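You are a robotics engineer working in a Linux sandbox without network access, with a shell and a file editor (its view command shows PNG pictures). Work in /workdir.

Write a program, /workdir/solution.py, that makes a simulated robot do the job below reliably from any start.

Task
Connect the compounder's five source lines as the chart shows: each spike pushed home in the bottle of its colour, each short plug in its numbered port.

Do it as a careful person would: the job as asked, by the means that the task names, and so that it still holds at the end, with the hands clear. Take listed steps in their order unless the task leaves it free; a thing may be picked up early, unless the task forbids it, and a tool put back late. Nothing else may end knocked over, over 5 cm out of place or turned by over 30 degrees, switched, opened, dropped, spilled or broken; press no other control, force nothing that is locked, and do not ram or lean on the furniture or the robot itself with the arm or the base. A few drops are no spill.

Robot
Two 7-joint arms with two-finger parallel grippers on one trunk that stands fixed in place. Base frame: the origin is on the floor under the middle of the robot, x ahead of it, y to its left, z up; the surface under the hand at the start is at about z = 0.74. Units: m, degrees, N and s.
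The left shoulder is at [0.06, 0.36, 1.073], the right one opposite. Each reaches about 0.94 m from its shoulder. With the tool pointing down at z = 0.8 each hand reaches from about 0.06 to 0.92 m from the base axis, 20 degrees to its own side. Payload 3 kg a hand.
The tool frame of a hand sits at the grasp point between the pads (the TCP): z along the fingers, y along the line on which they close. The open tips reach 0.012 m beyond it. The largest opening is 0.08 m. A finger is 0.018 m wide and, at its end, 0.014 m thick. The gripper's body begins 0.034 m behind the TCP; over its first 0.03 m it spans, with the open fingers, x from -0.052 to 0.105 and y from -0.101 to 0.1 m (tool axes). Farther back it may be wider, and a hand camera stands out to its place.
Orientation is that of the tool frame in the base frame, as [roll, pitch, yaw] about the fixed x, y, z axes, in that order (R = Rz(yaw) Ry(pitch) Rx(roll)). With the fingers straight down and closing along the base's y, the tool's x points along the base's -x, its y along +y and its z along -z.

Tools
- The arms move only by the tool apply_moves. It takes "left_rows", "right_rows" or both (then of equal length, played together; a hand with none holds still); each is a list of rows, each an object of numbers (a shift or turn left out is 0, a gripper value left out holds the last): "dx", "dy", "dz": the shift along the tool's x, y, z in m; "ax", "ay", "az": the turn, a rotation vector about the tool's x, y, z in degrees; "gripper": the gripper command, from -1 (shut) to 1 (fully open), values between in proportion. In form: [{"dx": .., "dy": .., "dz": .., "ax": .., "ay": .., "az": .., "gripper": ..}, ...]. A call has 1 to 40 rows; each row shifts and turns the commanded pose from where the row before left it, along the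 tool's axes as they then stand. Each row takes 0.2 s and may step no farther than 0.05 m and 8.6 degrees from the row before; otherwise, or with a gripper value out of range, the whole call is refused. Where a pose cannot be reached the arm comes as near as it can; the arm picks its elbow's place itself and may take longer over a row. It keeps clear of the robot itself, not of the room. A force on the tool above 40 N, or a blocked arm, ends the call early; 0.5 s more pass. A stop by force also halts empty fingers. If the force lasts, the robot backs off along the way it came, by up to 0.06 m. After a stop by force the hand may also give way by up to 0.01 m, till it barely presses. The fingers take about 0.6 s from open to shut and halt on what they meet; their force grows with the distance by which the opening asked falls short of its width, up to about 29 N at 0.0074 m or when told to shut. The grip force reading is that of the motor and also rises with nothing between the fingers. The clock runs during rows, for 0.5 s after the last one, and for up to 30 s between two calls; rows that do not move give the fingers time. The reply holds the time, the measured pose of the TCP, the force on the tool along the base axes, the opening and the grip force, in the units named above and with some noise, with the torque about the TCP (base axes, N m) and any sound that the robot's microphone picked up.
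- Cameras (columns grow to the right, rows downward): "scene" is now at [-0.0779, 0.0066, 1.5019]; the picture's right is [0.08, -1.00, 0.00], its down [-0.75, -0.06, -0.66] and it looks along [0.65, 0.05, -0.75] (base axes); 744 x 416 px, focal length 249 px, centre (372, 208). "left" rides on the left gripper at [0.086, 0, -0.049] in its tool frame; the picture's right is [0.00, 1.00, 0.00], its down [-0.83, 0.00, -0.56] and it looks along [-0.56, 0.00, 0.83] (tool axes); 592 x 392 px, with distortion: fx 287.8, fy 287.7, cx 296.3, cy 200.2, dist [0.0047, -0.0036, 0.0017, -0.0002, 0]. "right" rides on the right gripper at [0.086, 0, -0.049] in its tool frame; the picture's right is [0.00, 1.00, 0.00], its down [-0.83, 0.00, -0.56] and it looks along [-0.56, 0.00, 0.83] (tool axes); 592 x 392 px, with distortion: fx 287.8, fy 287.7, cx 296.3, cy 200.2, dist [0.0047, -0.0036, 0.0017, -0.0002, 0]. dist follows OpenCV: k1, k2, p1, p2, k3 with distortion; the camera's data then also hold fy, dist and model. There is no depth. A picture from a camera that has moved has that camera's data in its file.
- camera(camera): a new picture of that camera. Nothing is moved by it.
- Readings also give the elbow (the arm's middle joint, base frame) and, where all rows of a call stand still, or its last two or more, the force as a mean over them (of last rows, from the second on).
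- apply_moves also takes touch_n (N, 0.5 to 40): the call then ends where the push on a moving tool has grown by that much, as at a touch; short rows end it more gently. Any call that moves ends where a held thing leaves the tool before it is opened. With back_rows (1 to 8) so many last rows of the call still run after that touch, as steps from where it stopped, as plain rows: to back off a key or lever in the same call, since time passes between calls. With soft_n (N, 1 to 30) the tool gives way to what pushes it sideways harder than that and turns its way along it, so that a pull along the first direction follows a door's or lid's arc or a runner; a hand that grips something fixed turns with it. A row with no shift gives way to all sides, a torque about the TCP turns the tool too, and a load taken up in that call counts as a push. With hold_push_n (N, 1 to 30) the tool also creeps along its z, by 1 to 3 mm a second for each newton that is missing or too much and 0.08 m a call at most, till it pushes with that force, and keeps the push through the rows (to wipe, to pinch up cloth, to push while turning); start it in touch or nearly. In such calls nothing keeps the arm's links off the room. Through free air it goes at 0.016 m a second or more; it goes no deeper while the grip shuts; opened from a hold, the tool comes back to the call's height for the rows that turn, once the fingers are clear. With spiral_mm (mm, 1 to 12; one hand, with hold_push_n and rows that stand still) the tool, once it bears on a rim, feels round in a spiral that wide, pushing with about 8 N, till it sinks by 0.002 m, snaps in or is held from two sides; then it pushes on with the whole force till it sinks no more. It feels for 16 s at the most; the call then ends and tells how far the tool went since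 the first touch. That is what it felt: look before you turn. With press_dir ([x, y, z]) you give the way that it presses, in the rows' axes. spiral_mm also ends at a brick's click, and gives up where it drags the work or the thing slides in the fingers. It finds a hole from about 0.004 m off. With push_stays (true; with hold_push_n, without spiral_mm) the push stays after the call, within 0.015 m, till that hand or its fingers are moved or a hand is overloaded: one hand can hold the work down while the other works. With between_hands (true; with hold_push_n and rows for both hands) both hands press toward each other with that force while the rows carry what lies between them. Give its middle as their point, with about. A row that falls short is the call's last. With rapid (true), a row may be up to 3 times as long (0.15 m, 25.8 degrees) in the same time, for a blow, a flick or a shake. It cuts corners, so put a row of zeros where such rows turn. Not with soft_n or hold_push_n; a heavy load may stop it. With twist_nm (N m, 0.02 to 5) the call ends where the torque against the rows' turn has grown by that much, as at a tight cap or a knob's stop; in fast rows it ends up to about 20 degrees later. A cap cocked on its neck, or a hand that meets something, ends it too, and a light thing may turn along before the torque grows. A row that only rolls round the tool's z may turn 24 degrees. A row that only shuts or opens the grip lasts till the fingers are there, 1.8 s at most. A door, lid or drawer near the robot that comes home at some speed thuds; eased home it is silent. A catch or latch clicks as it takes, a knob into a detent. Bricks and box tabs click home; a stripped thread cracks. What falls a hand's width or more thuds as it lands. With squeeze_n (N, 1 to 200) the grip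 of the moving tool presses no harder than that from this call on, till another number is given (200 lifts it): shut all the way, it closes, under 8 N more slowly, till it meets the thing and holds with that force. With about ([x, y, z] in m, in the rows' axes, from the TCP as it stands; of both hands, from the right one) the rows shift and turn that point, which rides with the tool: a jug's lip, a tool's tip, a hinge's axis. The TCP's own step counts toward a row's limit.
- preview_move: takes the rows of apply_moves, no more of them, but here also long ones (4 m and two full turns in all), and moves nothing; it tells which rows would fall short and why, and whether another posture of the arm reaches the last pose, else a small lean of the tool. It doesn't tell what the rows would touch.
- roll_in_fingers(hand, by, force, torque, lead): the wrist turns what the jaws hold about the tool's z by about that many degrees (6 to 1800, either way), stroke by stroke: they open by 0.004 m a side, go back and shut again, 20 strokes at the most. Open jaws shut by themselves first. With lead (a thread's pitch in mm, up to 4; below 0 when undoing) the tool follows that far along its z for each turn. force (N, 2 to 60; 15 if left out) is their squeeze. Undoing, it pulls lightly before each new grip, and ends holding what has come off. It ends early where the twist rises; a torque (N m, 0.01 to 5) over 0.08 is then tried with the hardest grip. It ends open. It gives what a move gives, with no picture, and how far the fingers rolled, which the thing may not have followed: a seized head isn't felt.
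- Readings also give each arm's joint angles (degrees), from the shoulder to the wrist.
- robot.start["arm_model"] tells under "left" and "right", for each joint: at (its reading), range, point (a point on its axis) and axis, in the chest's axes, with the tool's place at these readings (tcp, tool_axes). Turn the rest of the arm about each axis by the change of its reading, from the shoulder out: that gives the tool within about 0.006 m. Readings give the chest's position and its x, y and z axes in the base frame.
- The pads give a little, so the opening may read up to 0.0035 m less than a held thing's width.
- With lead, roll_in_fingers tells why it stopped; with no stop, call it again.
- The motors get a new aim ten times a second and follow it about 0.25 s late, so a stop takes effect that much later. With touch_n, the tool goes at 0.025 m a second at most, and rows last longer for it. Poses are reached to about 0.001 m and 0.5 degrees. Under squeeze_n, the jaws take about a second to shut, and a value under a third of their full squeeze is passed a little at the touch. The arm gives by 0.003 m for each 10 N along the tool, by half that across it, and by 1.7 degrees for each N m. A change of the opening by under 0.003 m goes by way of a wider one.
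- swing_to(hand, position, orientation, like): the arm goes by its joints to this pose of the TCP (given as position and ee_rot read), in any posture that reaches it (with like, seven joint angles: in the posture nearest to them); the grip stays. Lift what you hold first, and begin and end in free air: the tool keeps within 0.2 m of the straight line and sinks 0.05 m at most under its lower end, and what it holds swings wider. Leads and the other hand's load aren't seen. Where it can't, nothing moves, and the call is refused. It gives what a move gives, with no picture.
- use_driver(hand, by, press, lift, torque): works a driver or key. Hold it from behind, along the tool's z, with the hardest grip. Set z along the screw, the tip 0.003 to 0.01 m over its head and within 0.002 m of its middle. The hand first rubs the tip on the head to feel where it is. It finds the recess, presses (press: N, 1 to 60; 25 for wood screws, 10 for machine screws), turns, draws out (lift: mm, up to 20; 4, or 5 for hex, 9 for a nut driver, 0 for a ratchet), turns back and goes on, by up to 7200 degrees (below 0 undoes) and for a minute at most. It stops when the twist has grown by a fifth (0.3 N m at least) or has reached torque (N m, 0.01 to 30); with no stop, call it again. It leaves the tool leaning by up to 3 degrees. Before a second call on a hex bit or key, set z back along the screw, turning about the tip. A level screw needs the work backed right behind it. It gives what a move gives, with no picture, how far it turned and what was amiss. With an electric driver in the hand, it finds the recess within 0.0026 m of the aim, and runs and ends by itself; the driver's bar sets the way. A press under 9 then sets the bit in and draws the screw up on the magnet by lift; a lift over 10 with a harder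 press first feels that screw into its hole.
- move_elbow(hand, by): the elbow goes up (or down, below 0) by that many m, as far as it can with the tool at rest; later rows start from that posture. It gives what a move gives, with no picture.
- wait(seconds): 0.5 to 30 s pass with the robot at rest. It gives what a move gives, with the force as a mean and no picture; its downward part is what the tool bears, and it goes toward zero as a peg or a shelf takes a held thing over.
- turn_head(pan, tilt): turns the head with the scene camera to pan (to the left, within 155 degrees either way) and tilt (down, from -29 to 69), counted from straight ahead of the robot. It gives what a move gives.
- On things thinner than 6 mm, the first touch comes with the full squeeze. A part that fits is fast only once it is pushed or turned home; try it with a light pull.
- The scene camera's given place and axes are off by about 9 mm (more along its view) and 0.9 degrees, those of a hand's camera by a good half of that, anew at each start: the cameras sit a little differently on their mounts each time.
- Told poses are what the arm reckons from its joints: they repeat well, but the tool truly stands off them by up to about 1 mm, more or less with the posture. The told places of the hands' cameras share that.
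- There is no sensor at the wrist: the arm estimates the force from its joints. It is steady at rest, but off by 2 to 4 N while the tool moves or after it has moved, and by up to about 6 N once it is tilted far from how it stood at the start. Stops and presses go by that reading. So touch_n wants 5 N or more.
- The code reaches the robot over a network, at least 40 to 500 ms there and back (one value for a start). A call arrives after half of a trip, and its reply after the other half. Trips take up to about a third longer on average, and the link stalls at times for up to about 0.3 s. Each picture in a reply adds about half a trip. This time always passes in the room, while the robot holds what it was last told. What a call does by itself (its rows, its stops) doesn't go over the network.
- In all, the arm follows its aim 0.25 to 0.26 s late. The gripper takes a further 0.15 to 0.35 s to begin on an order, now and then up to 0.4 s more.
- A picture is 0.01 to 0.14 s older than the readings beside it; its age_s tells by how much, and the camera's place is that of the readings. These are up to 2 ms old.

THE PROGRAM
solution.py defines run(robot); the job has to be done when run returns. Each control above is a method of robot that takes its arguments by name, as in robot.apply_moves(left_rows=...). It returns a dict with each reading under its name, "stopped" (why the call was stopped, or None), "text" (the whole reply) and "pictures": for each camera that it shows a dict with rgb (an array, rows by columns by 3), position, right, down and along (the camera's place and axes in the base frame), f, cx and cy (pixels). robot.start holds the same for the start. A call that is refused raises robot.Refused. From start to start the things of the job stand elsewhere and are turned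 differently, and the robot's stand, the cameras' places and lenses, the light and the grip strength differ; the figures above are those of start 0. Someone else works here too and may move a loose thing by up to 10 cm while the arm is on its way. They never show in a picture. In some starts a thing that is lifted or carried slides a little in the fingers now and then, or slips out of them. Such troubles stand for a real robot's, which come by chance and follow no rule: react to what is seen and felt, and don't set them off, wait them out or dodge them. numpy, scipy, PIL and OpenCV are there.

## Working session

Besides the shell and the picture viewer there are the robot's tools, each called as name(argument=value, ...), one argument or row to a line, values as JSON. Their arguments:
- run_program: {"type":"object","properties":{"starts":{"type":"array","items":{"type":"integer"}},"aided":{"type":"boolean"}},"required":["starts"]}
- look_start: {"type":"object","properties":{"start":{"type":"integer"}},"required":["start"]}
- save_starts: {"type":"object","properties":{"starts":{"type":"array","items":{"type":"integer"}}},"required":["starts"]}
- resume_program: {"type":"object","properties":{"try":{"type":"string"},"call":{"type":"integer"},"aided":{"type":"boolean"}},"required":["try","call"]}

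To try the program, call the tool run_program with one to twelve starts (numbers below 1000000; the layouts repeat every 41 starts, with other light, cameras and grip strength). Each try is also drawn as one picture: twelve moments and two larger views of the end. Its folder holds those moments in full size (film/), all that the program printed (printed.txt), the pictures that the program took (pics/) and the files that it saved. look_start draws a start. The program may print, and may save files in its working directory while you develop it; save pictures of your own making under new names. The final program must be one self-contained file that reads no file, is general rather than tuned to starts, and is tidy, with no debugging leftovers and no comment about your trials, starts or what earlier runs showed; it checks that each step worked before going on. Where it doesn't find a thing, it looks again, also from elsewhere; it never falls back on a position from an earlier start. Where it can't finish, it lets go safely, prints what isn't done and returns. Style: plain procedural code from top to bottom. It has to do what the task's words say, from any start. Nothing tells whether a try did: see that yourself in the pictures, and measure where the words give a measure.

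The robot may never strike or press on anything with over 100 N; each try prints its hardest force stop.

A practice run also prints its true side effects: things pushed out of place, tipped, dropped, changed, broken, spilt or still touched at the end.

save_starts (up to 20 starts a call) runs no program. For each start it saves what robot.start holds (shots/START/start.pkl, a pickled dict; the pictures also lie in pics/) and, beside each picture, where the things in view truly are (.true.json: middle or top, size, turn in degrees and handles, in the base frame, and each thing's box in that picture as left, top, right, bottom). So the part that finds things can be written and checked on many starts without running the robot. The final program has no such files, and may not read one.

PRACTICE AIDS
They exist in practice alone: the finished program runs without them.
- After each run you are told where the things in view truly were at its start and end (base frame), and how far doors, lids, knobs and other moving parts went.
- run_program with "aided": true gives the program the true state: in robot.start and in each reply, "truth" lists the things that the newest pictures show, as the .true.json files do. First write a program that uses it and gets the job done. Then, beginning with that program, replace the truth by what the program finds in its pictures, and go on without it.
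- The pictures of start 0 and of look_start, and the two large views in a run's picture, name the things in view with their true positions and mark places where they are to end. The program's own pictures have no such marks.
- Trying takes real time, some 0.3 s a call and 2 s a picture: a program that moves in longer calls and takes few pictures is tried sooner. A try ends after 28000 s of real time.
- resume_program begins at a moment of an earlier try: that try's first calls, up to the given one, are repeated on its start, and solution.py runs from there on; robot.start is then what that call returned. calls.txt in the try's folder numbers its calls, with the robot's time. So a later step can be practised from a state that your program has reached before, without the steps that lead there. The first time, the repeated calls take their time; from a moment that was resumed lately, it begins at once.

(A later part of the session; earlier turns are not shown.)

```bash
cd /workdir && ls && wc -l src/*.py dev/*.py && cat src/a_base.py src/b_arm.py
```

```text
__pycache__
dev
pics
runs
shots
solution.py
src
start0
v
   125 src/a_base.py
   191 src/b_arm.py
   216 src/c_unit.py
   184 src/d_map.py
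   262 src/e_plan.py
   191 src/f_work.py
    97 src/z_main.py
    55 dev/dbg.py
    22 dev/e1.py
    13 dev/e10.py
    12 dev/e11.py
    12 dev/e12.py
    26 dev/e13.py
    26 dev/e2.py
    22 dev/e3.py
    17 dev/e4.py
    12 dev/e5.py
    29 dev/e6.py
    15 dev/e7.py
    18 dev/e8.py
    11 dev/e9.py
    34 dev/env.py
    25 dev/geo.py
    34 dev/geo2.py
    13 dev/geo3.py
    36 dev/kin.py
    36 dev/kin2.py
    63 dev/lib0.py
    70 dev/lib1.py
    46 dev/lib2.py
    11 dev/mont.py
     8 dev/sh.py
    14 dev/t1.py
    19 dev/t2.py
    17 dev/t3.py
    25 dev/t4.py
    20 dev/vw.py
  2027 total
"""Connect the compounder's five source lines as its chart shows.

The program finds the compounder, reads the chart and the bottle caps, and
calibrates both hand cameras on the ports. It seats all plugs first, laying
each spike end out on the free table, and then seats the spikes.
"""
import warnings

import cv2
import numpy as np
from scipy import ndimage
from scipy.optimize import least_squares, minimize
from scipy.sparse.csgraph import dijkstra, minimum_spanning_tree
from scipy.spatial import cKDTree
from scipy.spatial.distance import cdist
from scipy.spatial.transform import Rotation

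HANDS = ("left", "right")
SIDE = {"left": 1, "right": -1}
UP = np.array([0.0, 0.0, 1.0])
TABLE = 0.74
FINGERTIP = 0.012           # how far the tips reach beyond the TCP

# Heights of the TCP.
GRASP_Z = TABLE + FINGERTIP + 0.0015
LOOK_Z = TABLE + 0.125      # for the last look before a grasp
HOVER_Z = TABLE + 0.22      # clears the bottles
TRAVEL_Z = TABLE + 0.32     # clears everything on the table
CARRY_Z = TABLE + 0.48      # a line that is held by its plug hangs free

# Joint angles, about, of an arm in front of the compounder with its fingers level and down.
LEVEL_POSTURE = np.array([60.0, 60.0, -40.0, 95.0, -125.0, 43.0, 0.0])
DOWN_POSTURE = np.array([20.0, 0.0, 10.0, 120.0, 0.0, 50.0, 30.0])

# The compounder, measured from the middle of its front face.
PITCH = 0.057
PORT_Z = TABLE + 0.031
HOUSING_Z = TABLE + 0.062
CAP_Z = TABLE + 0.126
BOTTLE_DEPTH = 0.124
HOUSING_DEPTH = 0.09
UNIT_DEPTH = 0.16
UNIT_HALF_WIDTH = 0.15
SLOTS = np.arange(2, -3, -1) * PITCH        # ports and bottles, from left to right

# The lines. A connector's place is the middle of its coloured body.
LINE = 0.5
BODY = 0.027
AXIS_Z = {"plug": TABLE + 0.0065, "spike": TABLE + 0.0075}
WIDTH = {"plug": 0.015, "spike": 0.017}
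TIP = {"plug": 0.0215, "spike": 0.0395}     # how far the pin's tip is ahead of the place
HOME = {"plug": 0.0124, "spike": 0.019}     # how far the place is from the face or the cap when home
GRIP_BACK = {"plug": 0.003, "spike": 0.0}   # how far behind the place the fingers hold it
HUES = {"red": 30.0, "yellow": 75.0, "green": 162.0, "blue": 247.0, "purple": 310.0}

# The map of the table: rows run along x, columns along y.
CELL = 0.002
MAP_ORIGIN = np.array([0.1, -0.9])
MAP_SHAPE = (500, 900)

state = {}


class Setback(Exception):
    """A step did not work out; the caller tidies up and tries again."""


# ---------------------------------------------------------------- geometry

def toward(yaw):
    """Level unit vector(s) for heading(s) in degrees."""
    angle = np.radians(yaw)
    return np.stack([np.cos(angle), np.sin(angle), np.zeros_like(angle)], -1)


def bearing(vector):
    return np.degrees(np.arctan2(vector[..., 1], vector[..., 0]))


def at_height(point, z):
    return np.asarray(point) * [1.0, 1.0, 0.0] + np.asarray(z)[..., None] * UP


def level_distance(first, second):
    return np.linalg.norm((first - second)[..., :2], axis=-1)


def angle_between(first, second):
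    return np.abs((first - second + 180.0) % 360.0 - 180.0)


def tool(yaw, tilt=0.0):
    """Tool axes with the fingers down, leaning by tilt toward yaw, and the camera trailing."""
    angles = np.stack(np.broadcast_arrays(yaw, 180.0 - np.asarray(tilt)), -1)
    return Rotation.from_euler("ZY", angles, degrees=True).as_matrix()


def level_tool(yaw):
    """Tool axes with the fingers level toward yaw and the camera on top."""
    return tool(yaw + 180.0, -90.0)


def in_base(frame, ahead, left, z):
    """Point(s) so far ahead and to the left of a frame on the table, which is (x, y, yaw)."""
    x, y, yaw = frame
    cos, sin = np.cos(np.radians(yaw)), np.sin(np.radians(yaw))
    return np.stack(np.broadcast_arrays(x + ahead * cos - left * sin, y + ahead * sin + left * cos, z), -1)


def in_frame(frame, points):
    """How far points lie ahead and to the left of a frame on the table."""
    x, y, yaw = frame
    cos, sin = np.cos(np.radians(yaw)), np.sin(np.radians(yaw))
    dx, dy = points[..., 0] - x, points[..., 1] - y
    return dx * cos + dy * sin, dy * cos - dx * sin


def frames(points, yaws):
    """A column of frames, to be used with a row of offsets or points."""
    return points[:, :1], points[:, 1:2], yaws[:, None]


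def on_unit(depth, side, z):
    """Point(s) so far behind the compounder's face and to the left of its middle."""
    return in_base(state["unit"], depth, side, z)

# ---------------------------------------------------------------- arm model

def forward(hand, angles):
    """TCP, tool axes, joint points and joint axes for each row of joint angles."""
    model = state["model"][hand]
    turn = np.tile(state["chest_axes"], (len(angles), 1, 1))
    shift = np.tile(state["chest"], (len(angles), 1))
    points, axes = [], []
    for i in range(7):
        axis, point = np.array(model["axis"][i]), np.array(model["point"][i])
        points.append(turn @ point + shift)
        axes.append(turn @ axis)
        joint = Rotation.from_rotvec(np.outer(angles[:, i] - model["at"][i], axis), degrees=True).as_matrix()
        shift = shift + np.einsum("nij,nj->ni", turn, point - joint @ point)
        turn = turn @ joint
    return (turn @ np.array(model["tcp"]) + shift, turn @ np.array(model["tool_axes"]).T,
            np.stack(points, 1), np.stack(axes, 1))


def inverse(hand, position, orientation, seeds):
    """Joint angles near each seed, and their room to the joint limits (below 0: no solution)."""
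    low, high = np.array(state["model"][hand]["range"]).T
    angles = np.clip(np.atleast_2d(seeds).astype(float), low, high)
    for _ in range(25):
        tcp, axes, points, joint_axes = forward(hand, angles)
        twist = Rotation.from_matrix(orientation @ axes.transpose(0, 2, 1)).as_rotvec()
        error = np.hstack([position - tcp, 0.3 * twist])
        jacobian = np.concatenate([np.cross(joint_axes, tcp[:, None] - points), 0.3 * joint_axes], 2)
        damped = jacobian.transpose(0, 2, 1) @ jacobian + 1e-4 * np.eye(6)
        change = (jacobian @ np.linalg.solve(damped, error[..., None]))[..., 0]
        change *= np.minimum(1.0, 0.4 / (np.abs(change).max(1, keepdims=True) + 1e-9))
        angles = np.clip(angles + np.degrees(change), low, high)
    solved = (np.linalg.norm(error, axis=1) < 5e-4) & (points[:, 3, 2] > TABLE + 0.28)
    return angles, np.where(solved, np.minimum(angles - low, high - angles).min(1), -1.0)


def shoulder_bearing(hand, position):
    return bearing(np.asarray(position)[..., :2] - [0.06, 0.36 * SIDE[hand]])


def wrist_turn(hand, position, yaw):
    """Reading of the last joint, about, for a hand that points down with this heading."""
    turn = SIDE[hand] * (yaw - shoulder_bearing(hand, position))
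    return (turn + 225.0) % 360.0 - 225.0


def downward_posture(hand, positions, yaws, tilt=0.0):
    """Elbow-up joint angles for downward poses, and their room to the joint limits."""
    positions = np.atleast_2d(positions)
    yaws = np.broadcast_to(yaws, len(positions))
    seeds = np.tile([0.0, 20.0, 0.0, 100.0, 0.0, 55.0, 0.0], (len(positions), 1))
    seeds[:, 0] = -SIDE[hand] * shoulder_bearing(hand, positions)
    seeds[:, 6] = wrist_turn(hand, positions, yaws)
    return inverse(hand, positions, tool(yaws, tilt), seeds)


def within_reach(hand, positions, yaws, tilt=0.0):
    return downward_posture(hand, positions, yaws, tilt)[1] > 10.0


# ---------------------------------------------------------------- moving

def keep(reply):
    """Note a reply's readings and sounds."""
    state["reading"] = reply
    state["sounds"] += [line for line in reply["text"].splitlines() if line.startswith("heard")]
    return reply


def heard(word, since):
    return any(word in line for line in state["sounds"][since:])


def pose(hand):
    reading = state["reading"]
    return (np.array(reading[hand + "_position"]),
            Rotation.from_euler("xyz", reading[hand + "_ee_rot"], degrees=True).as_matrix())


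def heading(hand):
    """The way in which a connector points that a downward hand holds."""
    return bearing(pose(hand)[1][:, 1]) - 90.0


def opening(hand):
    return state["reading"][hand + "_opening"]


def joints(hand):
    return np.array(state["reading"][hand + "_joint angles"])


def send(hand, rows, **options):
    return keep(state["robot"].apply_moves(**{hand + "_rows": rows}, **options))


def gripper_value(width):
    return float(np.clip(width / 0.04 - 1.0, -1.0, 1.0))


def grip(hand, width):
    send(hand, [{"gripper": gripper_value(width)}])


def follow(hand, positions, orientations, width=None, **options):
    """Go through these poses, a row each. True if nothing stopped the hand."""
    position, orientation = pose(hand)
    rows = []
    for next_position, next_orientation in zip(positions, orientations):
        shift = orientation.T @ (next_position - position)
        turn = Rotation.from_matrix(orientation.T @ next_orientation).as_rotvec(degrees=True)
        rows.append(dict(zip(("dx", "dy", "dz", "ax", "ay", "az"), map(float, (*shift, *turn)))))
        position, orientation = next_position, next_orientation
    if width is not None:
        rows[0]["gripper"] = gripper_value(width)
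    return not any(send(hand, rows[i:i + 40], **options)["stopped"] for i in range(0, len(rows), 40))


def slide(hand, goal, orientation=None, step=0.02, width=None, **options):
    """Go straight to a pose by the shortest turn. True if nothing stopped the hand."""
    position, now = pose(hand)
    turn = np.zeros(3) if orientation is None else Rotation.from_matrix(now.T @ orientation).as_rotvec()
    count = int(max(np.linalg.norm(goal - position) / step, np.degrees(np.linalg.norm(turn)) / 7.0)) + 1
    shares = np.arange(1, count + 1)[:, None] / count
    return follow(hand, position + shares * (goal - position),
                  now @ Rotation.from_rotvec(shares * turn).as_matrix(), width, **options)


def check_arrival(hand, unstopped, goal, tolerance=0.012):
    if not unstopped:
        raise Setback(f"the {hand} hand was stopped on its way")
    if np.linalg.norm(pose(hand)[0] - goal) > tolerance:
        raise Setback(f"the {hand} hand fell short of its goal")


def move(hand, goal, orientation=None, step=0.02, width=None):
    check_arrival(hand, slide(hand, goal, orientation, step, width), goal)


def fly(hand, goal, yaw, tilt=0.0, step=0.045, width=None):
    """Go straight to a downward pose, turning the way that the wrist has room for."""
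    position, now = pose(hand)
    yaw_now = heading(hand)
    tilt_now = np.degrees(np.arctan2(now[:, 2] @ toward(yaw_now), -now[2, 2]))
    expected = (SIDE[hand] * (wrist_turn(hand, goal, yaw) - joints(hand)[6])
                + shoulder_bearing(hand, goal) - shoulder_bearing(hand, position))
    swing = expected + (yaw - yaw_now - expected + 180.0) % 360.0 - 180.0
    count = int(max(np.linalg.norm(goal - position) / step, np.hypot(swing, tilt - tilt_now) / 7.5)) + 1
    shares = np.arange(1, count + 1) / count
    unstopped = follow(hand, position + shares[:, None] * (goal - position),
                       tool(yaw_now + shares * swing, tilt_now + shares * (tilt - tilt_now)), width)
    check_arrival(hand, unstopped, goal)


def rise(hand, z, step=0.04):
    """Go straight up to a height, as far as the arm reaches."""
    position = pose(hand)[0]
    if position[2] < z - 0.005:
        slide(hand, at_height(position, z), step=step)


def change_posture(hand, goal, orientation, angles, stages=1):
    """Swing the arm to a pose in the given posture; more stages keep the TCP nearer the straight line."""
    start, start_angles = pose(hand)[0], joints(hand)
    for share in np.arange(1, stages + 1) / stages:
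        position = start + share * (goal - start)
        like = start_angles + share * (angles - start_angles)
        axes = orientation if share == 1 else forward(hand, like[None])[1][0]
        like = inverse(hand, position, axes, like)[0][0]
        with warnings.catch_warnings():
            warnings.simplefilter("ignore")         # a level hand is a gimbal lock of these angles
            euler = Rotation.from_matrix(axes).as_euler("xyz", degrees=True)
        reply = keep(state["robot"].swing_to(hand=hand, position=position.tolist(),
                                             orientation=euler.tolist(), like=like.tolist()))
        check_arrival(hand, not reply["stopped"], position)


def park(hand):
    """Put a hand out of the way at its own side."""
    place, yaw = np.array([0.33, 0.66 * SIDE[hand], TRAVEL_Z + 0.04]), 30.0 * SIDE[hand]
    if np.linalg.norm(pose(hand)[0] - place) > 0.02:
        rise(hand, TRAVEL_Z)
        fly(hand, place, yaw)


def use(hand):
    """Go on with this hand: park the other, and take the compounder to be where this one measured it."""
    park(HANDS[hand == "left"])
    state["hand"] = hand
    state["unit"] = state["units"].get(hand, state["unit"])
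```

```bash
cd /workdir && cat src/c_unit.py
```

```text
# ---------------------------------------------------------------- pictures

def take(camera):
    """A new picture, with its colours balanced on its greys."""
    shot = dict(state["robot"].camera(camera=camera)["pictures"][camera], camera=camera)
    return balanced(shot)


def balanced(shot):
    image = np.asarray(shot["rgb"], np.float32)
    pixels = image[::4, ::4].reshape(-1, 3)
    pixels = pixels[pixels.mean(1) > 40.0]
    grey = np.median(pixels, 0)
    for _ in range(2):
        scaled = pixels / grey
        tint = np.ptp(scaled, axis=1) / scaled.mean(1)
        grey = np.median(pixels[tint <= np.median(tint)], 0)
    return dict(shot, image=image / grey)


def camera_pose(shot, mount=None):
    """Place and axes (right, down, along as columns) of the camera, corrected for how it sits on its mount."""
    mount = state["mount"][shot["camera"]] if mount is None else mount
    axes = np.array([shot["right"], shot["down"], shot["along"]]).T
    return np.array(shot["position"]) + axes @ mount[:3], axes @ Rotation.from_rotvec(mount[3:]).as_matrix()


def project(shot, points, mount=None):
    """Pixels (column, row) of points in the base frame."""
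    place, axes = camera_pose(shot, mount)
    local = (points - place) @ axes
    depth = np.maximum(local[..., 2], 1e-3)
    x, y = np.clip(local[..., 0] / depth, -3.0, 3.0), np.clip(local[..., 1] / depth, -3.0, 3.0)
    k1, k2, p1, p2, k3 = shot.get("dist", [0.0] * 5)
    r2 = np.minimum(x * x + y * y, 2.0)
    gain = 1.0 + r2 * (k1 + r2 * (k2 + r2 * k3))
    return np.stack([shot["f"] * (x * gain + 2 * p1 * x * y + p2 * (r2 + 2 * x * x)) + shot["cx"],
                     shot.get("fy", shot["f"]) * (y * gain + p1 * (r2 + 2 * y * y) + 2 * p2 * x * y) + shot["cy"]], -1)


def sample(image, pixels, outside=0.0):
    """Values of an image at an array of pixels (rows by columns by 2)."""
    return cv2.remap(image, pixels.astype(np.float32), None, cv2.INTER_LINEAR,
                     borderMode=cv2.BORDER_CONSTANT, borderValue=(outside,) * 4)


def chroma(image):
    """Strength and hue (degrees) of the colour of each pixel."""
    red, green, blue = np.moveaxis(image, -1, 0)
    light = image.mean(-1) + 0.15
    a, b = (red - green) * 0.866 / light, ((red + green) / 2 - blue) / light
    return np.hypot(a, b), np.degrees(np.arctan2(b, a))


def colour_maps(image, narrower_than=None):
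    """For each colour of the lines, how strongly each pixel has it; on request only in narrow things."""
    strength, hue = chroma(image)
    if narrower_than:
        strength = cv2.morphologyEx(strength, cv2.MORPH_TOPHAT, np.ones((narrower_than,) * 2, np.uint8))
    nearest = np.argmin([angle_between(hue, own) for own in HUES.values()], 0)
    return {colour: np.where(nearest == i, strength, 0.0).astype(np.float32) for i, colour in enumerate(HUES)}


# ---------------------------------------------------------------- compounder and chart

def search_unit(shot, xs, ys, yaws):
    """The pose on this grid where a picture looks most like the compounder, and how much."""
    light = np.log(cv2.GaussianBlur(shot["image"].mean(2), (0, 0), 0.8) + 0.05)
    strength = cv2.GaussianBlur(chroma(shot["image"])[0], (0, 0), 1.5)
    gaps = np.array([-2.45, -1.5, -0.5, 0.5, 1.5, 2.45]) * PITCH
    x, y = (grid.reshape(-1, 1) for grid in np.meshgrid(xs, ys))
    best = (-np.inf, None)
    for yaw in yaws:
        def at(image, depth, side, z):
            return sample(image, project(shot, in_base((x, y, yaw), depth, side, z)), -1.0)
        face = np.maximum(at(light, 0.0, gaps, PORT_Z - 0.016), at(light, 0.0, gaps, PORT_Z + 0.016))
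        dark = face.mean(1)
        top = at(light, 0.014, gaps, HOUSING_Z) - face
        table = at(light, -0.02, gaps, TABLE) - face
        ends = at(light, 0.0, np.array([-1.0, 1.0]) * (UNIT_HALF_WIDTH + 0.03), PORT_Z - 0.016).min(1) - dark
        rings = (at(light, 0.0, SLOTS + 0.006, PORT_Z) + at(light, 0.0, SLOTS - 0.006, PORT_Z)).mean(1) / 2 - dark
        bottles = np.minimum(at(strength, BOTTLE_DEPTH - 0.014, SLOTS, CAP_Z - 0.006), 0.5).mean(1)
        score = (np.minimum(top, 1.5).mean(1) + np.minimum(top.min(1), 1.0) + np.minimum(table, 1.0).mean(1)
                 + np.minimum(ends, 0.7) + 2.0 * np.minimum(rings, 1.0) + 2.0 * bottles)
        i = score.argmax()
        if score[i] > best[0]:
            best = (score[i], np.array([x[i, 0], y[i, 0], yaw]))
    return best


def find_ring(shot, image, centre, across, along, radii, search):
    """The middle of a bright ring that lies near centre in the plane of two axes, or None."""
    cell = 0.00025

    def grid(half):
        steps = np.arange(-round(half / cell), round(half / cell) + 1) * cell
        return np.meshgrid(steps, steps)
    inner, outer, rim = radii
    a, b = grid(rim + search)
    patch = sample(image, project(shot, centre + a[..., None] * across + b[..., None] * along))
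    radius = np.hypot(*grid(rim))
    ring = cv2.GaussianBlur(((radius > inner) & (radius < outer)).astype(np.float32), (0, 0), 2.5)
    match = cv2.matchTemplate(patch, ring, cv2.TM_CCOEFF_NORMED)
    _, score, _, (i, j) = cv2.minMaxLoc(match)
    if score < 0.75 or not (0 < i < len(match) - 1 and 0 < j < len(match) - 1):
        return None
    return centre + (i * cell - search) * across + (j * cell - search) * along


def find_ports(shot, search):
    """Pixels of the open ports that a picture shows, by their place in the row."""
    across = toward(state["unit"][2] + 90.0)
    found = [find_ring(shot, shot["image"].mean(2), on_unit(0.0, side, PORT_Z), across, UP,
                       (0.0027, 0.01, 0.0115), search) for side in SLOTS]
    return {i: project(shot, point) for i, point in enumerate(found) if point is not None}


def look_at(hand, target, distance, yaw, tilt, width=None):
    """Point a hand's camera at a target from that distance and take a picture."""
    offset, along = state["lens"][hand]
    fly(hand, target - tool(yaw, tilt) @ (distance * along + offset), yaw, tilt, width=width)
    return take(hand)


def read_chart(shot):
    """Colours of the chart's rows from the top down, which is from port 1 on; None if they aren't clear."""
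    cell = 0.002
    x, y, _ = on_unit(0.22, 0.0, 0.0)
    side, z = np.meshgrid(np.arange(0.3, -0.3, -cell), np.arange(TABLE + 0.4, TABLE + 0.04, -cell))
    maps = colour_maps(sample(shot["image"], project(shot, in_base((x, y, 0.0), 0.0, side, z))))
    labels = {}
    for colour, strength in maps.items():
        block = cv2.GaussianBlur(cv2.blur(np.clip(strength - 0.1, 0.0, 0.3), (55, 13)), (0, 0), 1.5)
        if block.max() < 0.07:
            return None
        labels[colour] = np.array(np.unravel_index(block.argmax(), block.shape)) * cell
    order = sorted(labels, key=lambda colour: labels[colour][0])
    down, across = np.diff([labels[colour] for colour in order], axis=0).T
    stacked = down.min() > 0.6 * down.max() > 0.008 and np.abs(across).max() < 0.03
    return order if stacked else None


def find_unit_and_chart():
    """Roughly place the compounder and read the chart, with the head or else with a hand's camera."""
    def views():
        yield take("scene")
        for pan in (0.0, 12.0, -12.0):
            keep(state["robot"].turn_head(pan=pan, tilt=45.0))
            yield take("scene")
        for hand in HANDS:
            yield look_at(hand, np.array([0.75, 0.05 * SIDE[hand], CAP_Z]), 0.45, 0.0, 20.0)
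            park(hand)
    for shot in views():
        score, state["unit"] = search_unit(shot, np.arange(0.4, 0.85, 0.006), np.arange(-0.35, 0.35, 0.006),
                                           np.arange(-32.0, 33.0, 4.0))
        chart = read_chart(shot) if score > 4.3 else None
        if chart:
            return chart
    raise Setback("the compounder and its chart were not found")


def place_unit(shot):
    """Update the compounder's rough pose from a hand's picture. False if it doesn't show there."""
    unit = state["unit"]
    for span, steps, angle in ((0.1, 67, 6.0), (0.004, 9, 1.5)):
        shifts = np.linspace(-span, span, steps)
        score, unit = search_unit(shot, unit[0] + shifts, unit[1] + shifts, unit[2] + np.linspace(-angle, angle, 7))
    if score > 4.0:
        state["unit"] = unit
    return score > 4.0


def fit_mount(hand, sightings):
    """Fit a camera's mount and the compounder's pose to pictures of the ports; gives the misfit in pixels."""
    def misfit(values):
        errors = [project(shot, in_base(values[6:], 0.0, SLOTS[list(pixels)], PORT_Z), values[:6])
                  - list(pixels.values()) for shot, pixels in sightings if pixels]
        return np.concatenate([np.vstack(errors).ravel(), values[:3] / 0.015, values[3:6] / 0.025])
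    fit = least_squares(misfit, np.r_[state["mount"][hand], state["unit"]], loss="soft_l1",
                        x_scale=[0.001] * 8 + [0.1])
    state["mount"][hand], state["unit"] = fit.x[:6], fit.x[6:]
    return np.sqrt(np.mean(fit.fun ** 2))


def calibrate(hand):
    """Find how a hand's camera sits, and exactly where the compounder is. Gives the pictures taken."""
    use(hand)
    sightings = []
    views = [(0.0, 5.0, 0.28, 0.0), (-40.0, 10.0, 0.21, 0.0), (0.0, 24.0, 0.18, 0.0), (40.0, 10.0, 0.21, 0.0),
             (0.0, 24.0, 0.2, 0.08), (-25.0, 10.0, 0.24, 0.0), (25.0, 10.0, 0.24, 0.0), (0.0, 15.0, 0.22, 0.0)]
    for turn, tilt, distance, aim_above in views:
        shot = look_at(hand, on_unit(0.0, 0.0, PORT_Z + aim_above), distance, state["unit"][2] + turn, tilt)
        pixels = find_ports(shot, 0.018) if sightings or place_unit(shot) else {}
        if len(pixels) >= 3:
            sightings.append((shot, pixels))
            fit_mount(hand, sightings)
        if len(sightings) >= 5:
            sightings = [(shot, find_ports(shot, 0.004)) for shot, _ in sightings]
            if sum(len(pixels) for _, pixels in sightings) >= 15 and fit_mount(hand, sightings) < 1.0:
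                state["units"][hand] = state["unit"]
                return [shot for shot, _ in sightings]
    raise Setback(f"the {hand} camera could not be calibrated on the ports")


def read_bottles(shots):
    """Colours of the bottles from left to right, by their caps and labels."""
    side = SLOTS[:, None] + np.tile([-0.006, 0.0, 0.006], 2)
    points = on_unit(BOTTLE_DEPTH - np.repeat([0.013, 0.021], 3), side, CAP_Z - np.repeat([0.005, 0.04], 3))
    votes = sum(np.array([strength.sum(1) for strength in colour_maps(sample(shot["image"], project(shot, points)))
                         .values()]) for shot in shots)
    bottles = [list(HUES)[i] for i in votes.argmax(0)]
    if len(set(bottles)) < len(HUES):
        raise Setback("the bottles' colours could not be told apart")
    return bottles
```

```bash
cd /workdir && cat src/d_map.py
```

```text
# ---------------------------------------------------------------- map of the table

def new_map():
    x, y = np.meshgrid(np.arange(MAP_SHAPE[0]), np.arange(MAP_SHAPE[1]), indexing="ij")
    state.update(
        cells=np.stack([MAP_ORIGIN[0] + x * CELL, MAP_ORIGIN[1] + y * CELL, np.full(MAP_SHAPE, TABLE + 0.003)], -1),
        coloured={colour: np.zeros(MAP_SHAPE, bool) for colour in HUES},
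        marked=np.ones(MAP_SHAPE, bool),        # anything but bare table, and all that has not been seen
        on_table=np.ones(MAP_SHAPE, bool), shots=[], lines={})


def on_map(layer, points):
    """Values of a map layer at points; the map's border stands for all beyond it."""
    cells = np.clip(np.rint((points[..., :2] - MAP_ORIGIN) / CELL).astype(int), 0, np.subtract(MAP_SHAPE, 1))
    return layer[cells[..., 0], cells[..., 1]]


def distance_to(mask):
    return cv2.distanceTransform((~mask).astype(np.uint8), cv2.DIST_L2, cv2.DIST_MASK_5) * CELL


def table_in_view(hand, shot):
    """1 for the pixels that may show the table, 0 for those of the fingers and the compounder."""
    free = np.zeros(shot["image"].shape[:2], np.float32)
    free[3:-3, 3:-3] = 1.0
    position, orientation = pose(hand)
    gap = opening(hand) / 2 - 0.004
    tips = np.array([[0.011, side, FINGERTIP + 0.002] for side in (-gap, gap)])
    (first, row), (last, _) = project(shot, position + tips @ orientation.T).astype(int)
    free[row:, :first] = free[row:, last:] = 0.0
    for depths, half_width, top in (((-0.001, HOUSING_DEPTH), UNIT_HALF_WIDTH, HOUSING_Z),
                                    ((HOUSING_DEPTH, UNIT_DEPTH - 0.01), UNIT_HALF_WIDTH - 0.01, CAP_Z + 0.003)):
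        corners = on_unit(*np.meshgrid(depths, [-half_width, half_width], [TABLE, top])).reshape(-1, 3)
        cv2.fillConvexPoly(free, cv2.convexHull(np.rint(project(shot, corners)).astype(np.int32)), 0.0)
    return free


def absorb(hand, shot):
    """Enter what the picture that a hand has just taken shows of the table into the map."""
    pixels = project(shot, state["cells"])
    offsets = state["cells"] - camera_pose(shot)[0]
    seen = ((sample(table_in_view(hand, shot), pixels) > 0.99)
            & (np.hypot(offsets[..., 0], offsets[..., 1]) < -1.4 * offsets[..., 2]))
    smooth = cv2.GaussianBlur(shot["image"], (0, 0), 0.7)
    for colour, strength in colour_maps(sample(smooth, pixels), narrower_than=15).items():
        coloured = strength > np.maximum(0.12, 0.45 * cv2.dilate(strength, np.ones((5, 5), np.uint8)))
        state["coloured"][colour][seen] = coloured[seen]
    light = np.log(cv2.GaussianBlur(shot["image"].mean(2), (0, 0), 1.4) + 0.05)
    marked = (np.hypot(*np.gradient(light)) > 0.04) | (chroma(cv2.blur(smooth, (3, 3)))[0] > 0.09)
    state["marked"][seen] = (sample(marked.astype(np.float32), pixels) > 0.5)[seen]
    state["shots"] = [dict(shot, margin=distance_to(~seen))] + state["shots"][:11]


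def find_table_edge():
    """Fit the table's near edge to the first marks on the way from the free table to the robot."""
    x, y = state["cells"][..., 0], state["cells"][..., 1]
    columns = np.abs(y[0]) < 0.4
    edge = np.where(state["marked"] & (x < 0.36), x, 0.0).max(0)[columns]
    fit = least_squares(lambda line: line[0] + line[1] * y[0, columns] - edge, [np.median(edge), 0.0],
                        loss="cauchy", f_scale=0.004)
    state["on_table"] = x > fit.x[0] + fit.x[1] * y + 0.012


def follow_cable(points):
    """Distance along a cable for each of its points, and the middles of the gaps in it."""
    distances = cdist(points, points)
    links = minimum_spanning_tree(distances).toarray()
    graph = np.where(distances < 0.0065, distances, links)
    end = dijkstra(graph, directed=False, indices=0).argmax()
    first, second = np.nonzero(links > 0.003)
    return dijkstra(graph, directed=False, indices=end), (points[first] + points[second]) / 2


def fit_connector(shot, colour, near):
    """Kind, place and heading of a connector that lies near a point of a picture, or None."""
    cell, half = 0.0005, 0.05
    steps = np.arange(-half, half, cell)
    dx, dy = np.meshgrid(steps, steps)
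    origin = at_height(near, AXIS_Z["spike"])
    patch = sample(shot["image"], project(shot, origin + np.stack([dx, dy, 0.0 * dx], -1)))
    strength = cv2.GaussianBlur(colour_maps(patch)[colour], (0, 0), 1.2)
    strength = np.minimum(strength, 0.8 * np.percentile(strength[80:120, 80:120], 75))

    def values(image, poses, ahead, left):
        points = in_base(frames(poses, poses[:, 2]), ahead.ravel(), left.ravel(), 0.0)
        return sample(image, (points[..., :2] + half) / cell)
    ahead, left = np.meshgrid(np.arange(-0.028, 0.021, 0.001), np.arange(-0.012, 0.0121, 0.001))
    half_width = np.select([ahead > BODY / 2, ahead > -BODY / 2, ahead > -BODY / 2 - 0.008], [-1.0, 0.008, 0.0035], 0.002)
    template = cv2.GaussianBlur(np.clip((half_width - np.abs(left)) / 0.001 + 0.5, 0.0, 1.0), (0, 0), 0.8).ravel()
    template = (template - template.mean()) / np.linalg.norm(template - template.mean())
    best = np.zeros(3)
    for shift, turn, turns in ((0.005, 172.5, 24), (0.002, 9.0, 7), (0.0007, 3.0, 7)):
        shifts = np.linspace(-shift, shift, 5)
        poses = best + np.stack(np.meshgrid(shifts, shifts, np.linspace(-turn, turn, turns)), -1).reshape(-1, 3)
        found = values(strength, poses, ahead, left)
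        found -= found.mean(1, keepdims=True)
        scores = found @ template / (np.linalg.norm(found, axis=1) + 1e-6)
        best = poses[scores.argmax()]
    if scores.max() < 0.85:
        return None

    def brightness(ahead, left):
        return np.median(values(patch.min(2), best[None], *np.meshgrid(ahead, left)))
    flange = brightness([0.0165, 0.018, 0.0195], [-0.005, -0.004, 0.004, 0.005])
    pin = brightness([0.026, 0.029, 0.032, 0.035], [0.0])
    white = (flange + pin) / 2 / brightness([0.02, 0.025, 0.03, 0.035], [-0.013, 0.013])
    return "spike" if white > 1.1 else "plug", origin + [best[0], best[1], 0.0], best[2]


def trace(colour):
    """The longest thin thing of a colour on the map, with the connectors that can be made out; or None."""
    mask = state["coloured"][colour] & state["on_table"]
    bridged = distance_to(mask) < np.where(state["marked"], 0.022, 0.008)
    groups = cv2.connectedComponents(bridged.astype(np.uint8))[1]
    line = None
    for group, size in enumerate(np.bincount(groups[mask])):
        if 120 < size < 2200:
            cells = mask & (groups == group)
            along, gaps = follow_cable(state["cells"][cells])
            if along.max() > max(0.16, size * CELL ** 2 / 0.012, line["along"].max() if line else 0.0):
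                line = dict(mask=cells, points=state["cells"][cells], along=along, gaps=gaps, thick=[], ends={})
    if line is None:
        return None
    bulk = cv2.GaussianBlur(line["mask"].astype(np.float32), (0, 0), 2.7)[line["mask"]]
    while bulk.max() > 0.62 and len(line["thick"]) < 4:
        near = line["points"][bulk.argmax()]
        bulk[level_distance(line["points"], near) < 0.019] = 0.0
        line["thick"].append(near)
        shot = next((shot for shot in state["shots"] if on_map(shot["margin"], near) > 0.03), None)
        connector = shot and fit_connector(shot, colour, near)
        if connector:
            line["ends"].setdefault(connector[0], connector[1:])
    return line


def reach_of(line):
    """The cells in which a line, its shadow or the white part of its spike may leave marks."""
    cells = distance_to(line["mask"]) < 0.015
    for near in line["thick"]:
        cells |= level_distance(state["cells"], near) < 0.05
    return cells


def read_map():
    """Trace the lines on the map; all other marks are obstacles."""
    state["lines"] = {colour: line for colour in HUES if (line := trace(colour))}
    obstacles = state["marked"] & state["on_table"]
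    for line in state["lines"].values():
        obstacles &= ~reach_of(line)
    obstacles = cv2.morphologyEx(obstacles.astype(np.uint8), cv2.MORPH_OPEN, np.ones((2, 2), np.uint8)) > 0
    depth, side = in_frame(state["unit"], state["cells"])
    for margin, solid in ((0.016, False), (0.0, True)):     # the compounder's own outline is known better
        half_width = np.where(solid & (depth > HOUSING_DEPTH), UNIT_HALF_WIDTH - 0.012, UNIT_HALF_WIDTH + margin)
        obstacles[(depth > -margin) & (depth < UNIT_DEPTH + margin) & (np.abs(side) < half_width)] = solid
    state["room"] = distance_to(obstacles)
    state["edge_room"] = distance_to(~state["on_table"])


def forget(colour):
    """Take a line off the map, as it is about to move."""
    line = state["lines"].pop(colour, None)
    if line:
        state["marked"] &= ~reach_of(line)
        state["coloured"][colour] &= ~reach_of(line)


def survey(hand, target):
    """Look down on a part of the table and bring the map up to date."""
    use(hand)
    rise(hand, HOVER_Z)
    offset, along = state["lens"][hand]
    tilts = np.arange(-30.0, 16.0, 5.0)
    usable = within_reach(hand, target - tool(0.0, tilts) @ (0.4 * along + offset), 0.0, tilts)
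    absorb(hand, look_at(hand, target, 0.4, 0.0, tilts[usable.argmax()], width=0.08))
    read_map()


def survey_side(hand):
    """Look at the table beside the compounder and in front of it, on a hand's own side."""
    middle = state["unit"][1]
    survey(hand, np.array([0.68, middle + 0.31 * SIDE[hand], TABLE]))
    survey(hand, np.array([0.38, middle + 0.22 * SIDE[hand], TABLE]))
```

```bash
cd /workdir && cat src/e_plan.py
```

```text
# ---------------------------------------------------------------- planning

def port_of(colour, before=0.0):
    return on_unit(-before, SLOTS[state["chart"].index(colour)], PORT_Z)


def cap_of(colour):
    return on_unit(BOTTLE_DEPTH, SLOTS[state["bottles"].index(colour)], CAP_Z)


def anchor_of(colour):
    """Where a line's cable leaves its seated end, or None if it is loose."""
    if (colour, "plug") in state["seated"]:
        return port_of(colour, 0.04)
    if (colour, "spike") in state["seated"]:
        return cap_of(colour) + 0.05 * UP
    return None


def turning_point(colour):
    """The place in front of the compounder where a hand turns level for this line's spike, and back."""
    return at_height((port_of(colour) + cap_of(colour)) / 2 - 0.18 * toward(state["unit"][2]), HOVER_Z)


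def level_posture(hand, colour):
    """Best heading and joint angles for a level hand at a bottle, with their worth; None if there are none."""
    turns = np.repeat([-12.0, -6.0, 0.0, 6.0, 12.0], 24)
    yaws = state["unit"][2] + turns
    angles = LEVEL_POSTURE + np.random.default_rng(0).normal(0.0, 20.0, (len(turns), 7))
    margins = []
    for place in (cap_of(colour) + 0.06 * UP, cap_of(colour) + 0.02 * UP, turning_point(colour)):
        angles, margin = inverse(hand, place, level_tool(yaws), angles)
        margins.append(margin)
    margin = np.min(margins[1:], 0)
    worth = np.minimum(margin, 30.0) - 0.05 * np.abs(angles - LEVEL_POSTURE).max(1) - 0.5 * np.abs(turns)
    best = np.where(margin > 8.0, worth, -np.inf).argmax()
    return (yaws[best], angles[best], worth[best]) if margin[best] > 8.0 else None


def plan_seating():
    """Note for each connector which hands can seat it, the better one first."""
    state["level"] = {(hand, colour): level_posture(hand, colour) for hand in HANDS for colour in HUES}
    state["able"] = {}
    for colour in HUES:
        state["able"][colour, "plug"] = [hand for hand in HANDS
                                         if within_reach(hand, port_of(colour, 0.01), state["unit"][2])[0]]
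        state["able"][colour, "spike"] = sorted((hand for hand in HANDS if state["level"][hand, colour]),
                                                key=lambda hand: -state["level"][hand, colour][2])


def hand_room(points, yaws):
    """How far the body and camera of a hand that is down on the table stay from all obstacles."""
    body = np.meshgrid(np.linspace(-0.03, 0.03, 4), np.linspace(-0.101, 0.101, 11))
    camera = np.meshgrid(np.linspace(-0.105, 0.052, 9), np.linspace(-0.05, 0.05, 6))
    ahead, left = (np.r_[a.ravel(), b.ravel()] for a, b in zip(body, camera))
    return on_map(state["room"], in_base(frames(points, yaws), ahead, left, 0.0)).min(1)


def can_grasp(hand, points, yaws):
    return within_reach(hand, at_height(points, GRASP_Z), yaws) & within_reach(hand, at_height(points, HOVER_Z), yaws)


def white_parts(line):
    """Points on the flange and pin of a line's spike."""
    if "spike" not in line["ends"]:
        return np.zeros((0, 3))
    place, yaw = line["ends"]["spike"]
    return in_base((*place[:2], yaw), np.array([0.022, 0.022, 0.022, 0.028, 0.034, 0.039]),
                   np.array([-0.008, 0.0, 0.008, 0.0, 0.0, 0.0]), TABLE)


def points_of(colours):
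    """Points on these lines, and one far away so that there is always a nearest."""
    lines = [line for colour, line in state["lines"].items() if colour in colours]
    return np.vstack([[[-1.0, 0.0, TABLE]]] + [line["points"] for line in lines] + [white_parts(line) for line in lines])


def other_lines(colour):
    return points_of(set(HUES) - {colour})


def gap_to(points, places):
    return cKDTree(points[:, :2]).query(places[..., :2])[0]


def lies_under(colour, other):
    """Whether another line crosses over this one: it was laid later, or it makes a gap in this one."""
    line, later = state["lines"][colour], state["laid"][other] - state["laid"][colour]
    spots = line["points"] if later > 0 else line["gaps"] if later == 0 else []
    return other != colour and len(spots) > 0 and cdist(spots, state["lines"][other]["points"]).min() < 0.004


def connector_grasp(colour, kind):
    """Hand, point, heading and opening for a connector that can be picked up and seated; else None."""
    line = state["lines"].get(colour)
    if not line or kind not in line["ends"]:
        return None
    place, yaw = line["ends"][kind]
    point, width = place - GRIP_BACK[kind] * toward(yaw), WIDTH[kind] + 0.008
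    own = np.vstack([line["points"], white_parts(line)])
    for points, half_width in ((own, 0.014), (other_lines(colour), 0.0)):
        ahead, left = np.abs(in_frame((*point[:2], yaw), points))
        if np.any((ahead < 0.012) & (left >= half_width) & (left < width / 2 + 0.0155)):
            return None
    ahead, left = in_frame((*place[:2], yaw), other_lines(colour))
    if np.any((ahead > -0.025) & (ahead < TIP[kind] + 0.002) & (np.abs(left) < 0.008)):
        return None
    if hand_room(point[None], np.array([yaw]))[0] < 0.012:
        return None
    hands = [hand for hand in state["able"][colour, kind] if can_grasp(hand, point, yaw)[0]]
    if kind == "plug":
        hands.sort(key=lambda hand: -SIDE[hand] * point[1])
    hands.sort(key=lambda hand: level_distance(pose(hand)[0], point) > 0.03)
    return (hands[0], point, yaw, width) if hands else None


def hanging_lengths(colour, point):
    """How much of a line hangs down from a pinch at this point, and how much is left toward its seated end."""
    line, anchor = state["lines"][colour], anchor_of(colour)
    along = line["along"][cdist(np.atleast_2d(point)[:, :2], line["points"][:, :2]).argmin(1)]
    sides = np.array([along, line["along"].max() - along])
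    if anchor is None:
        return LINE - sides.min(0), np.inf
    first, last = line["points"][[line["along"].argmin(), line["along"].argmax()]]
    free = sides[int(level_distance(first, anchor) < level_distance(last, anchor))] + 0.02
    return free, LINE - 0.06 - free


def cable_grasp(colour):
    """Hand, point, heading and opening to pinch a line's cable; None if there is no room anywhere."""
    line = state["lines"].get(colour)
    if not line:
        return None
    own = line["points"]
    picks = np.argsort(line["along"])[::10]
    near = cdist(own[picks], own) < 0.007
    spots, along = near @ own / near.sum(1, keepdims=True), line["along"][picks]
    lying = cdist(spots, np.array(line["thick"] + [own[line["along"].argmin()], own[line["along"].argmax()]])).min(1)
    usable = (lying > 0.035) & (cdist(spots, other_lines(colour)).min(1) > 0.012)
    if anchor_of(colour) is not None:
        usable &= level_distance(spots, anchor_of(colour)) > 0.1
    if not usable.any():
        return None
    turns = np.arange(0.0, 360.0, 15.0)
    spots, along, yaws = (np.repeat(spots[usable], len(turns), 0), np.repeat(along[usable], len(turns)),
                          np.tile(turns, usable.sum()))
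    rest = np.vstack([white_parts(line), other_lines(colour)])
    rest = rest[cdist(rest, own[picks]).min(1) < 0.05]
    ahead, left = np.abs(in_frame(frames(spots, yaws), np.vstack([own, rest])))
    strand = np.abs(np.r_[line["along"], np.full(len(rest), np.inf)] - along[:, None]) < 0.04
    widths = np.maximum(2.0 * np.where(strand & (ahead < 0.011), left, 0.0).max(1) + 0.01, 0.022)
    spare = np.where(~strand & (ahead < 0.013), left, 1.0).min(1) - widths / 2 - 0.014
    room = hand_room(spots, yaws)
    wanted = LINE / 2 if anchor_of(colour) is None else 0.09
    worth = (6.0 * np.minimum(spare, 0.008) + 3.0 * np.minimum(room, 0.035) - 3.0 * widths
             - 0.5 * np.abs(hanging_lengths(colour, spots)[0] - wanted))
    options = np.flatnonzero((widths < 0.056) & (spare > 0.002) & (room > 0.007))
    options = options[np.argsort(-worth[options])][:200]
    best = (-np.inf, None)
    for hand in HANDS if len(options) else ():
        stays = ((level_distance(spots[options], pose(hand)[0]) < 0.012)
                 & (angle_between(yaws[options], heading(hand)) < 16.0))
        worths = np.where(can_grasp(hand, spots[options], yaws[options]),
                          worth[options] + 0.05 * stays + 0.05 * SIDE[hand] * spots[options, 1], -np.inf)
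        i = options[worths.argmax()]
        if worths.max() > best[0]:
            best = (worths.max(), (hand, spots[i], yaws[i], widths[i]))
    return best[1]


def table_spots():
    """Spots on the free table that have room for a hand all round."""
    spots = state["cells"][::12, ::12].reshape(-1, 3)
    return spots[(on_map(state["room"], spots) > 0.11) & (on_map(state["edge_room"], spots) > 0.05)
                 & (spots[:, 0] < 0.72)]


def lane_worth(colour, landings, finishes):
    """How good it is to lay a line from each landing of its free end to the hand's finish."""
    lanes = landings[:, None] + np.linspace(0.0, 0.9, 10)[:, None] * (finishes - landings)[:, None]
    free = gap_to(other_lines(colour), lanes)
    loose = gap_to(points_of([other for other in HUES if other != colour and anchor_of(other) is None]), lanes)
    return (np.minimum(free[:, :2], 0.09).mean(1) + 0.5 * np.minimum(free, 0.04).mean(1)
            + 2.0 * np.minimum(loose.min(1), 0.05) + 0.7 * np.minimum(on_map(state["room"], landings), 0.17)
            + 0.7 * np.minimum(on_map(state["edge_room"], landings), 0.1)
            + np.minimum(on_map(state["room"], lanes).min(1), 0.04))


def best_option(worth, tests):
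    """Index of the option of most worth that passes the tests, which are costly; None if there is none."""
    order = np.argsort(-worth)[:np.isfinite(worth).sum()]
    for batch in np.split(order, range(120, len(order), 120))[:12] if len(order) else ():
        passed = tests(batch)
        if passed.any():
            return batch[passed.argmax()]
    return None


def fetchable(colour, kind, landings, yaws):
    """Whether a hand that can seat the connector can also pick it up there, if it lands a little off."""
    result = np.zeros(len(landings), bool)
    for hand in state["able"][colour, kind]:
        result |= np.all([within_reach(hand, at_height(landings + 0.04 * toward(shoulder_bearing(hand, landings)),
                                                       HOVER_Z), yaws + turn) for turn in (-18.0, 18.0)], 0)
    return result


def spike_lane(hand, colour):
    """Where to let the spike land while the plug goes to its port, and the hand's heading over it."""
    port = port_of(colour, 0.04)
    landings = table_spots()
    yaws, lengths = bearing(port - landings), level_distance(port, landings)
    fan = state["unit"][2] - 32.0 * SLOTS[state["chart"].index(colour)] / PITCH
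    worth = (lane_worth(colour, landings, port) - 0.0003 * angle_between(yaws, fan) + 0.25 * np.minimum(lengths, 0.33))
    worth[(lengths < 0.17) | (lengths > 0.36) | (angle_between(yaws, state["unit"][2]) > 95.0)] = -np.inf
    overhead = at_height(landings + 0.06 * toward(yaws), CARRY_Z)
    for needs_fetching in (True, False):
        i = best_option(worth, lambda i: within_reach(hand, overhead[i], yaws[i]) & (
            fetchable(colour, "spike", landings[i], yaws[i] + 180.0) if needs_fetching else True))
        if i is not None:
            return overhead[i], yaws[i]
    raise Setback(f"there is no free lane for the {colour} line")


def cable_lane(hand, colour, kind, hang, tether):
    """Where to let a pinched line land, where the hand finishes, and its heading, so that an end lies well."""
    turns = np.arange(0.0, 360.0, 30.0)
    spots = table_spots()
    landings, outward = np.repeat(spots, len(turns), 0), np.tile(turns, len(spots))
    finishes = landings - 0.8 * hang * toward(outward)
    landings, finishes, outward = np.tile(landings, (2, 1)), np.tile(finishes, (2, 1)), np.tile(outward, 2)
    yaws = outward + np.repeat([90.0, -90.0], len(outward) // 2)
    overhead = at_height(landings, TABLE + hang + 0.06)
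    worth = (lane_worth(colour, landings, finishes) - 0.03 * level_distance(landings, pose(hand)[0])
             - 0.00004 * angle_between(yaws, heading(hand))
             + 0.5 * np.minimum(gap_to(other_lines(colour), finishes), 0.05))
    worth[(hand_room(finishes, yaws) < 0.025) | (on_map(state["edge_room"], finishes) < 0.06)] = -np.inf
    anchor = anchor_of(colour)
    if anchor is not None:
        worth -= 0.0003 * angle_between(outward, bearing(landings - anchor))
        worth[np.maximum(*(np.linalg.norm(p - anchor, axis=1) for p in (overhead, finishes))) > tether] = -np.inf
    for needs_fetching in (True, False):
        i = best_option(worth, lambda i: (
            within_reach(hand, overhead[i], yaws[i]) & can_grasp(hand, finishes[i], yaws[i])
            & (np.abs(wrist_turn(hand, overhead[i], yaws[i]) - wrist_turn(hand, finishes[i], yaws[i])) < 120.0)
            & (fetchable(colour, kind, landings[i], outward[i]) if needs_fetching else True)))
        if i is not None:
            return overhead[i], finishes[i], yaws[i]
    raise Setback(f"there is no free place for the {colour} line")


def resting_place(hand, colour):
    """A free spot near a hand where it can put down what it holds of a line."""
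    position = pose(hand)[0]
    spots = table_spots()
    worth = np.minimum(gap_to(other_lines(colour), spots), 0.06) - 0.2 * level_distance(spots, position)
    if anchor_of(colour) is not None:
        worth[level_distance(spots, anchor_of(colour)) > 0.28] = -np.inf
    i = best_option(worth, lambda i: can_grasp(hand, spots[i], heading(hand)))
    return position if i is None else spots[i]
```

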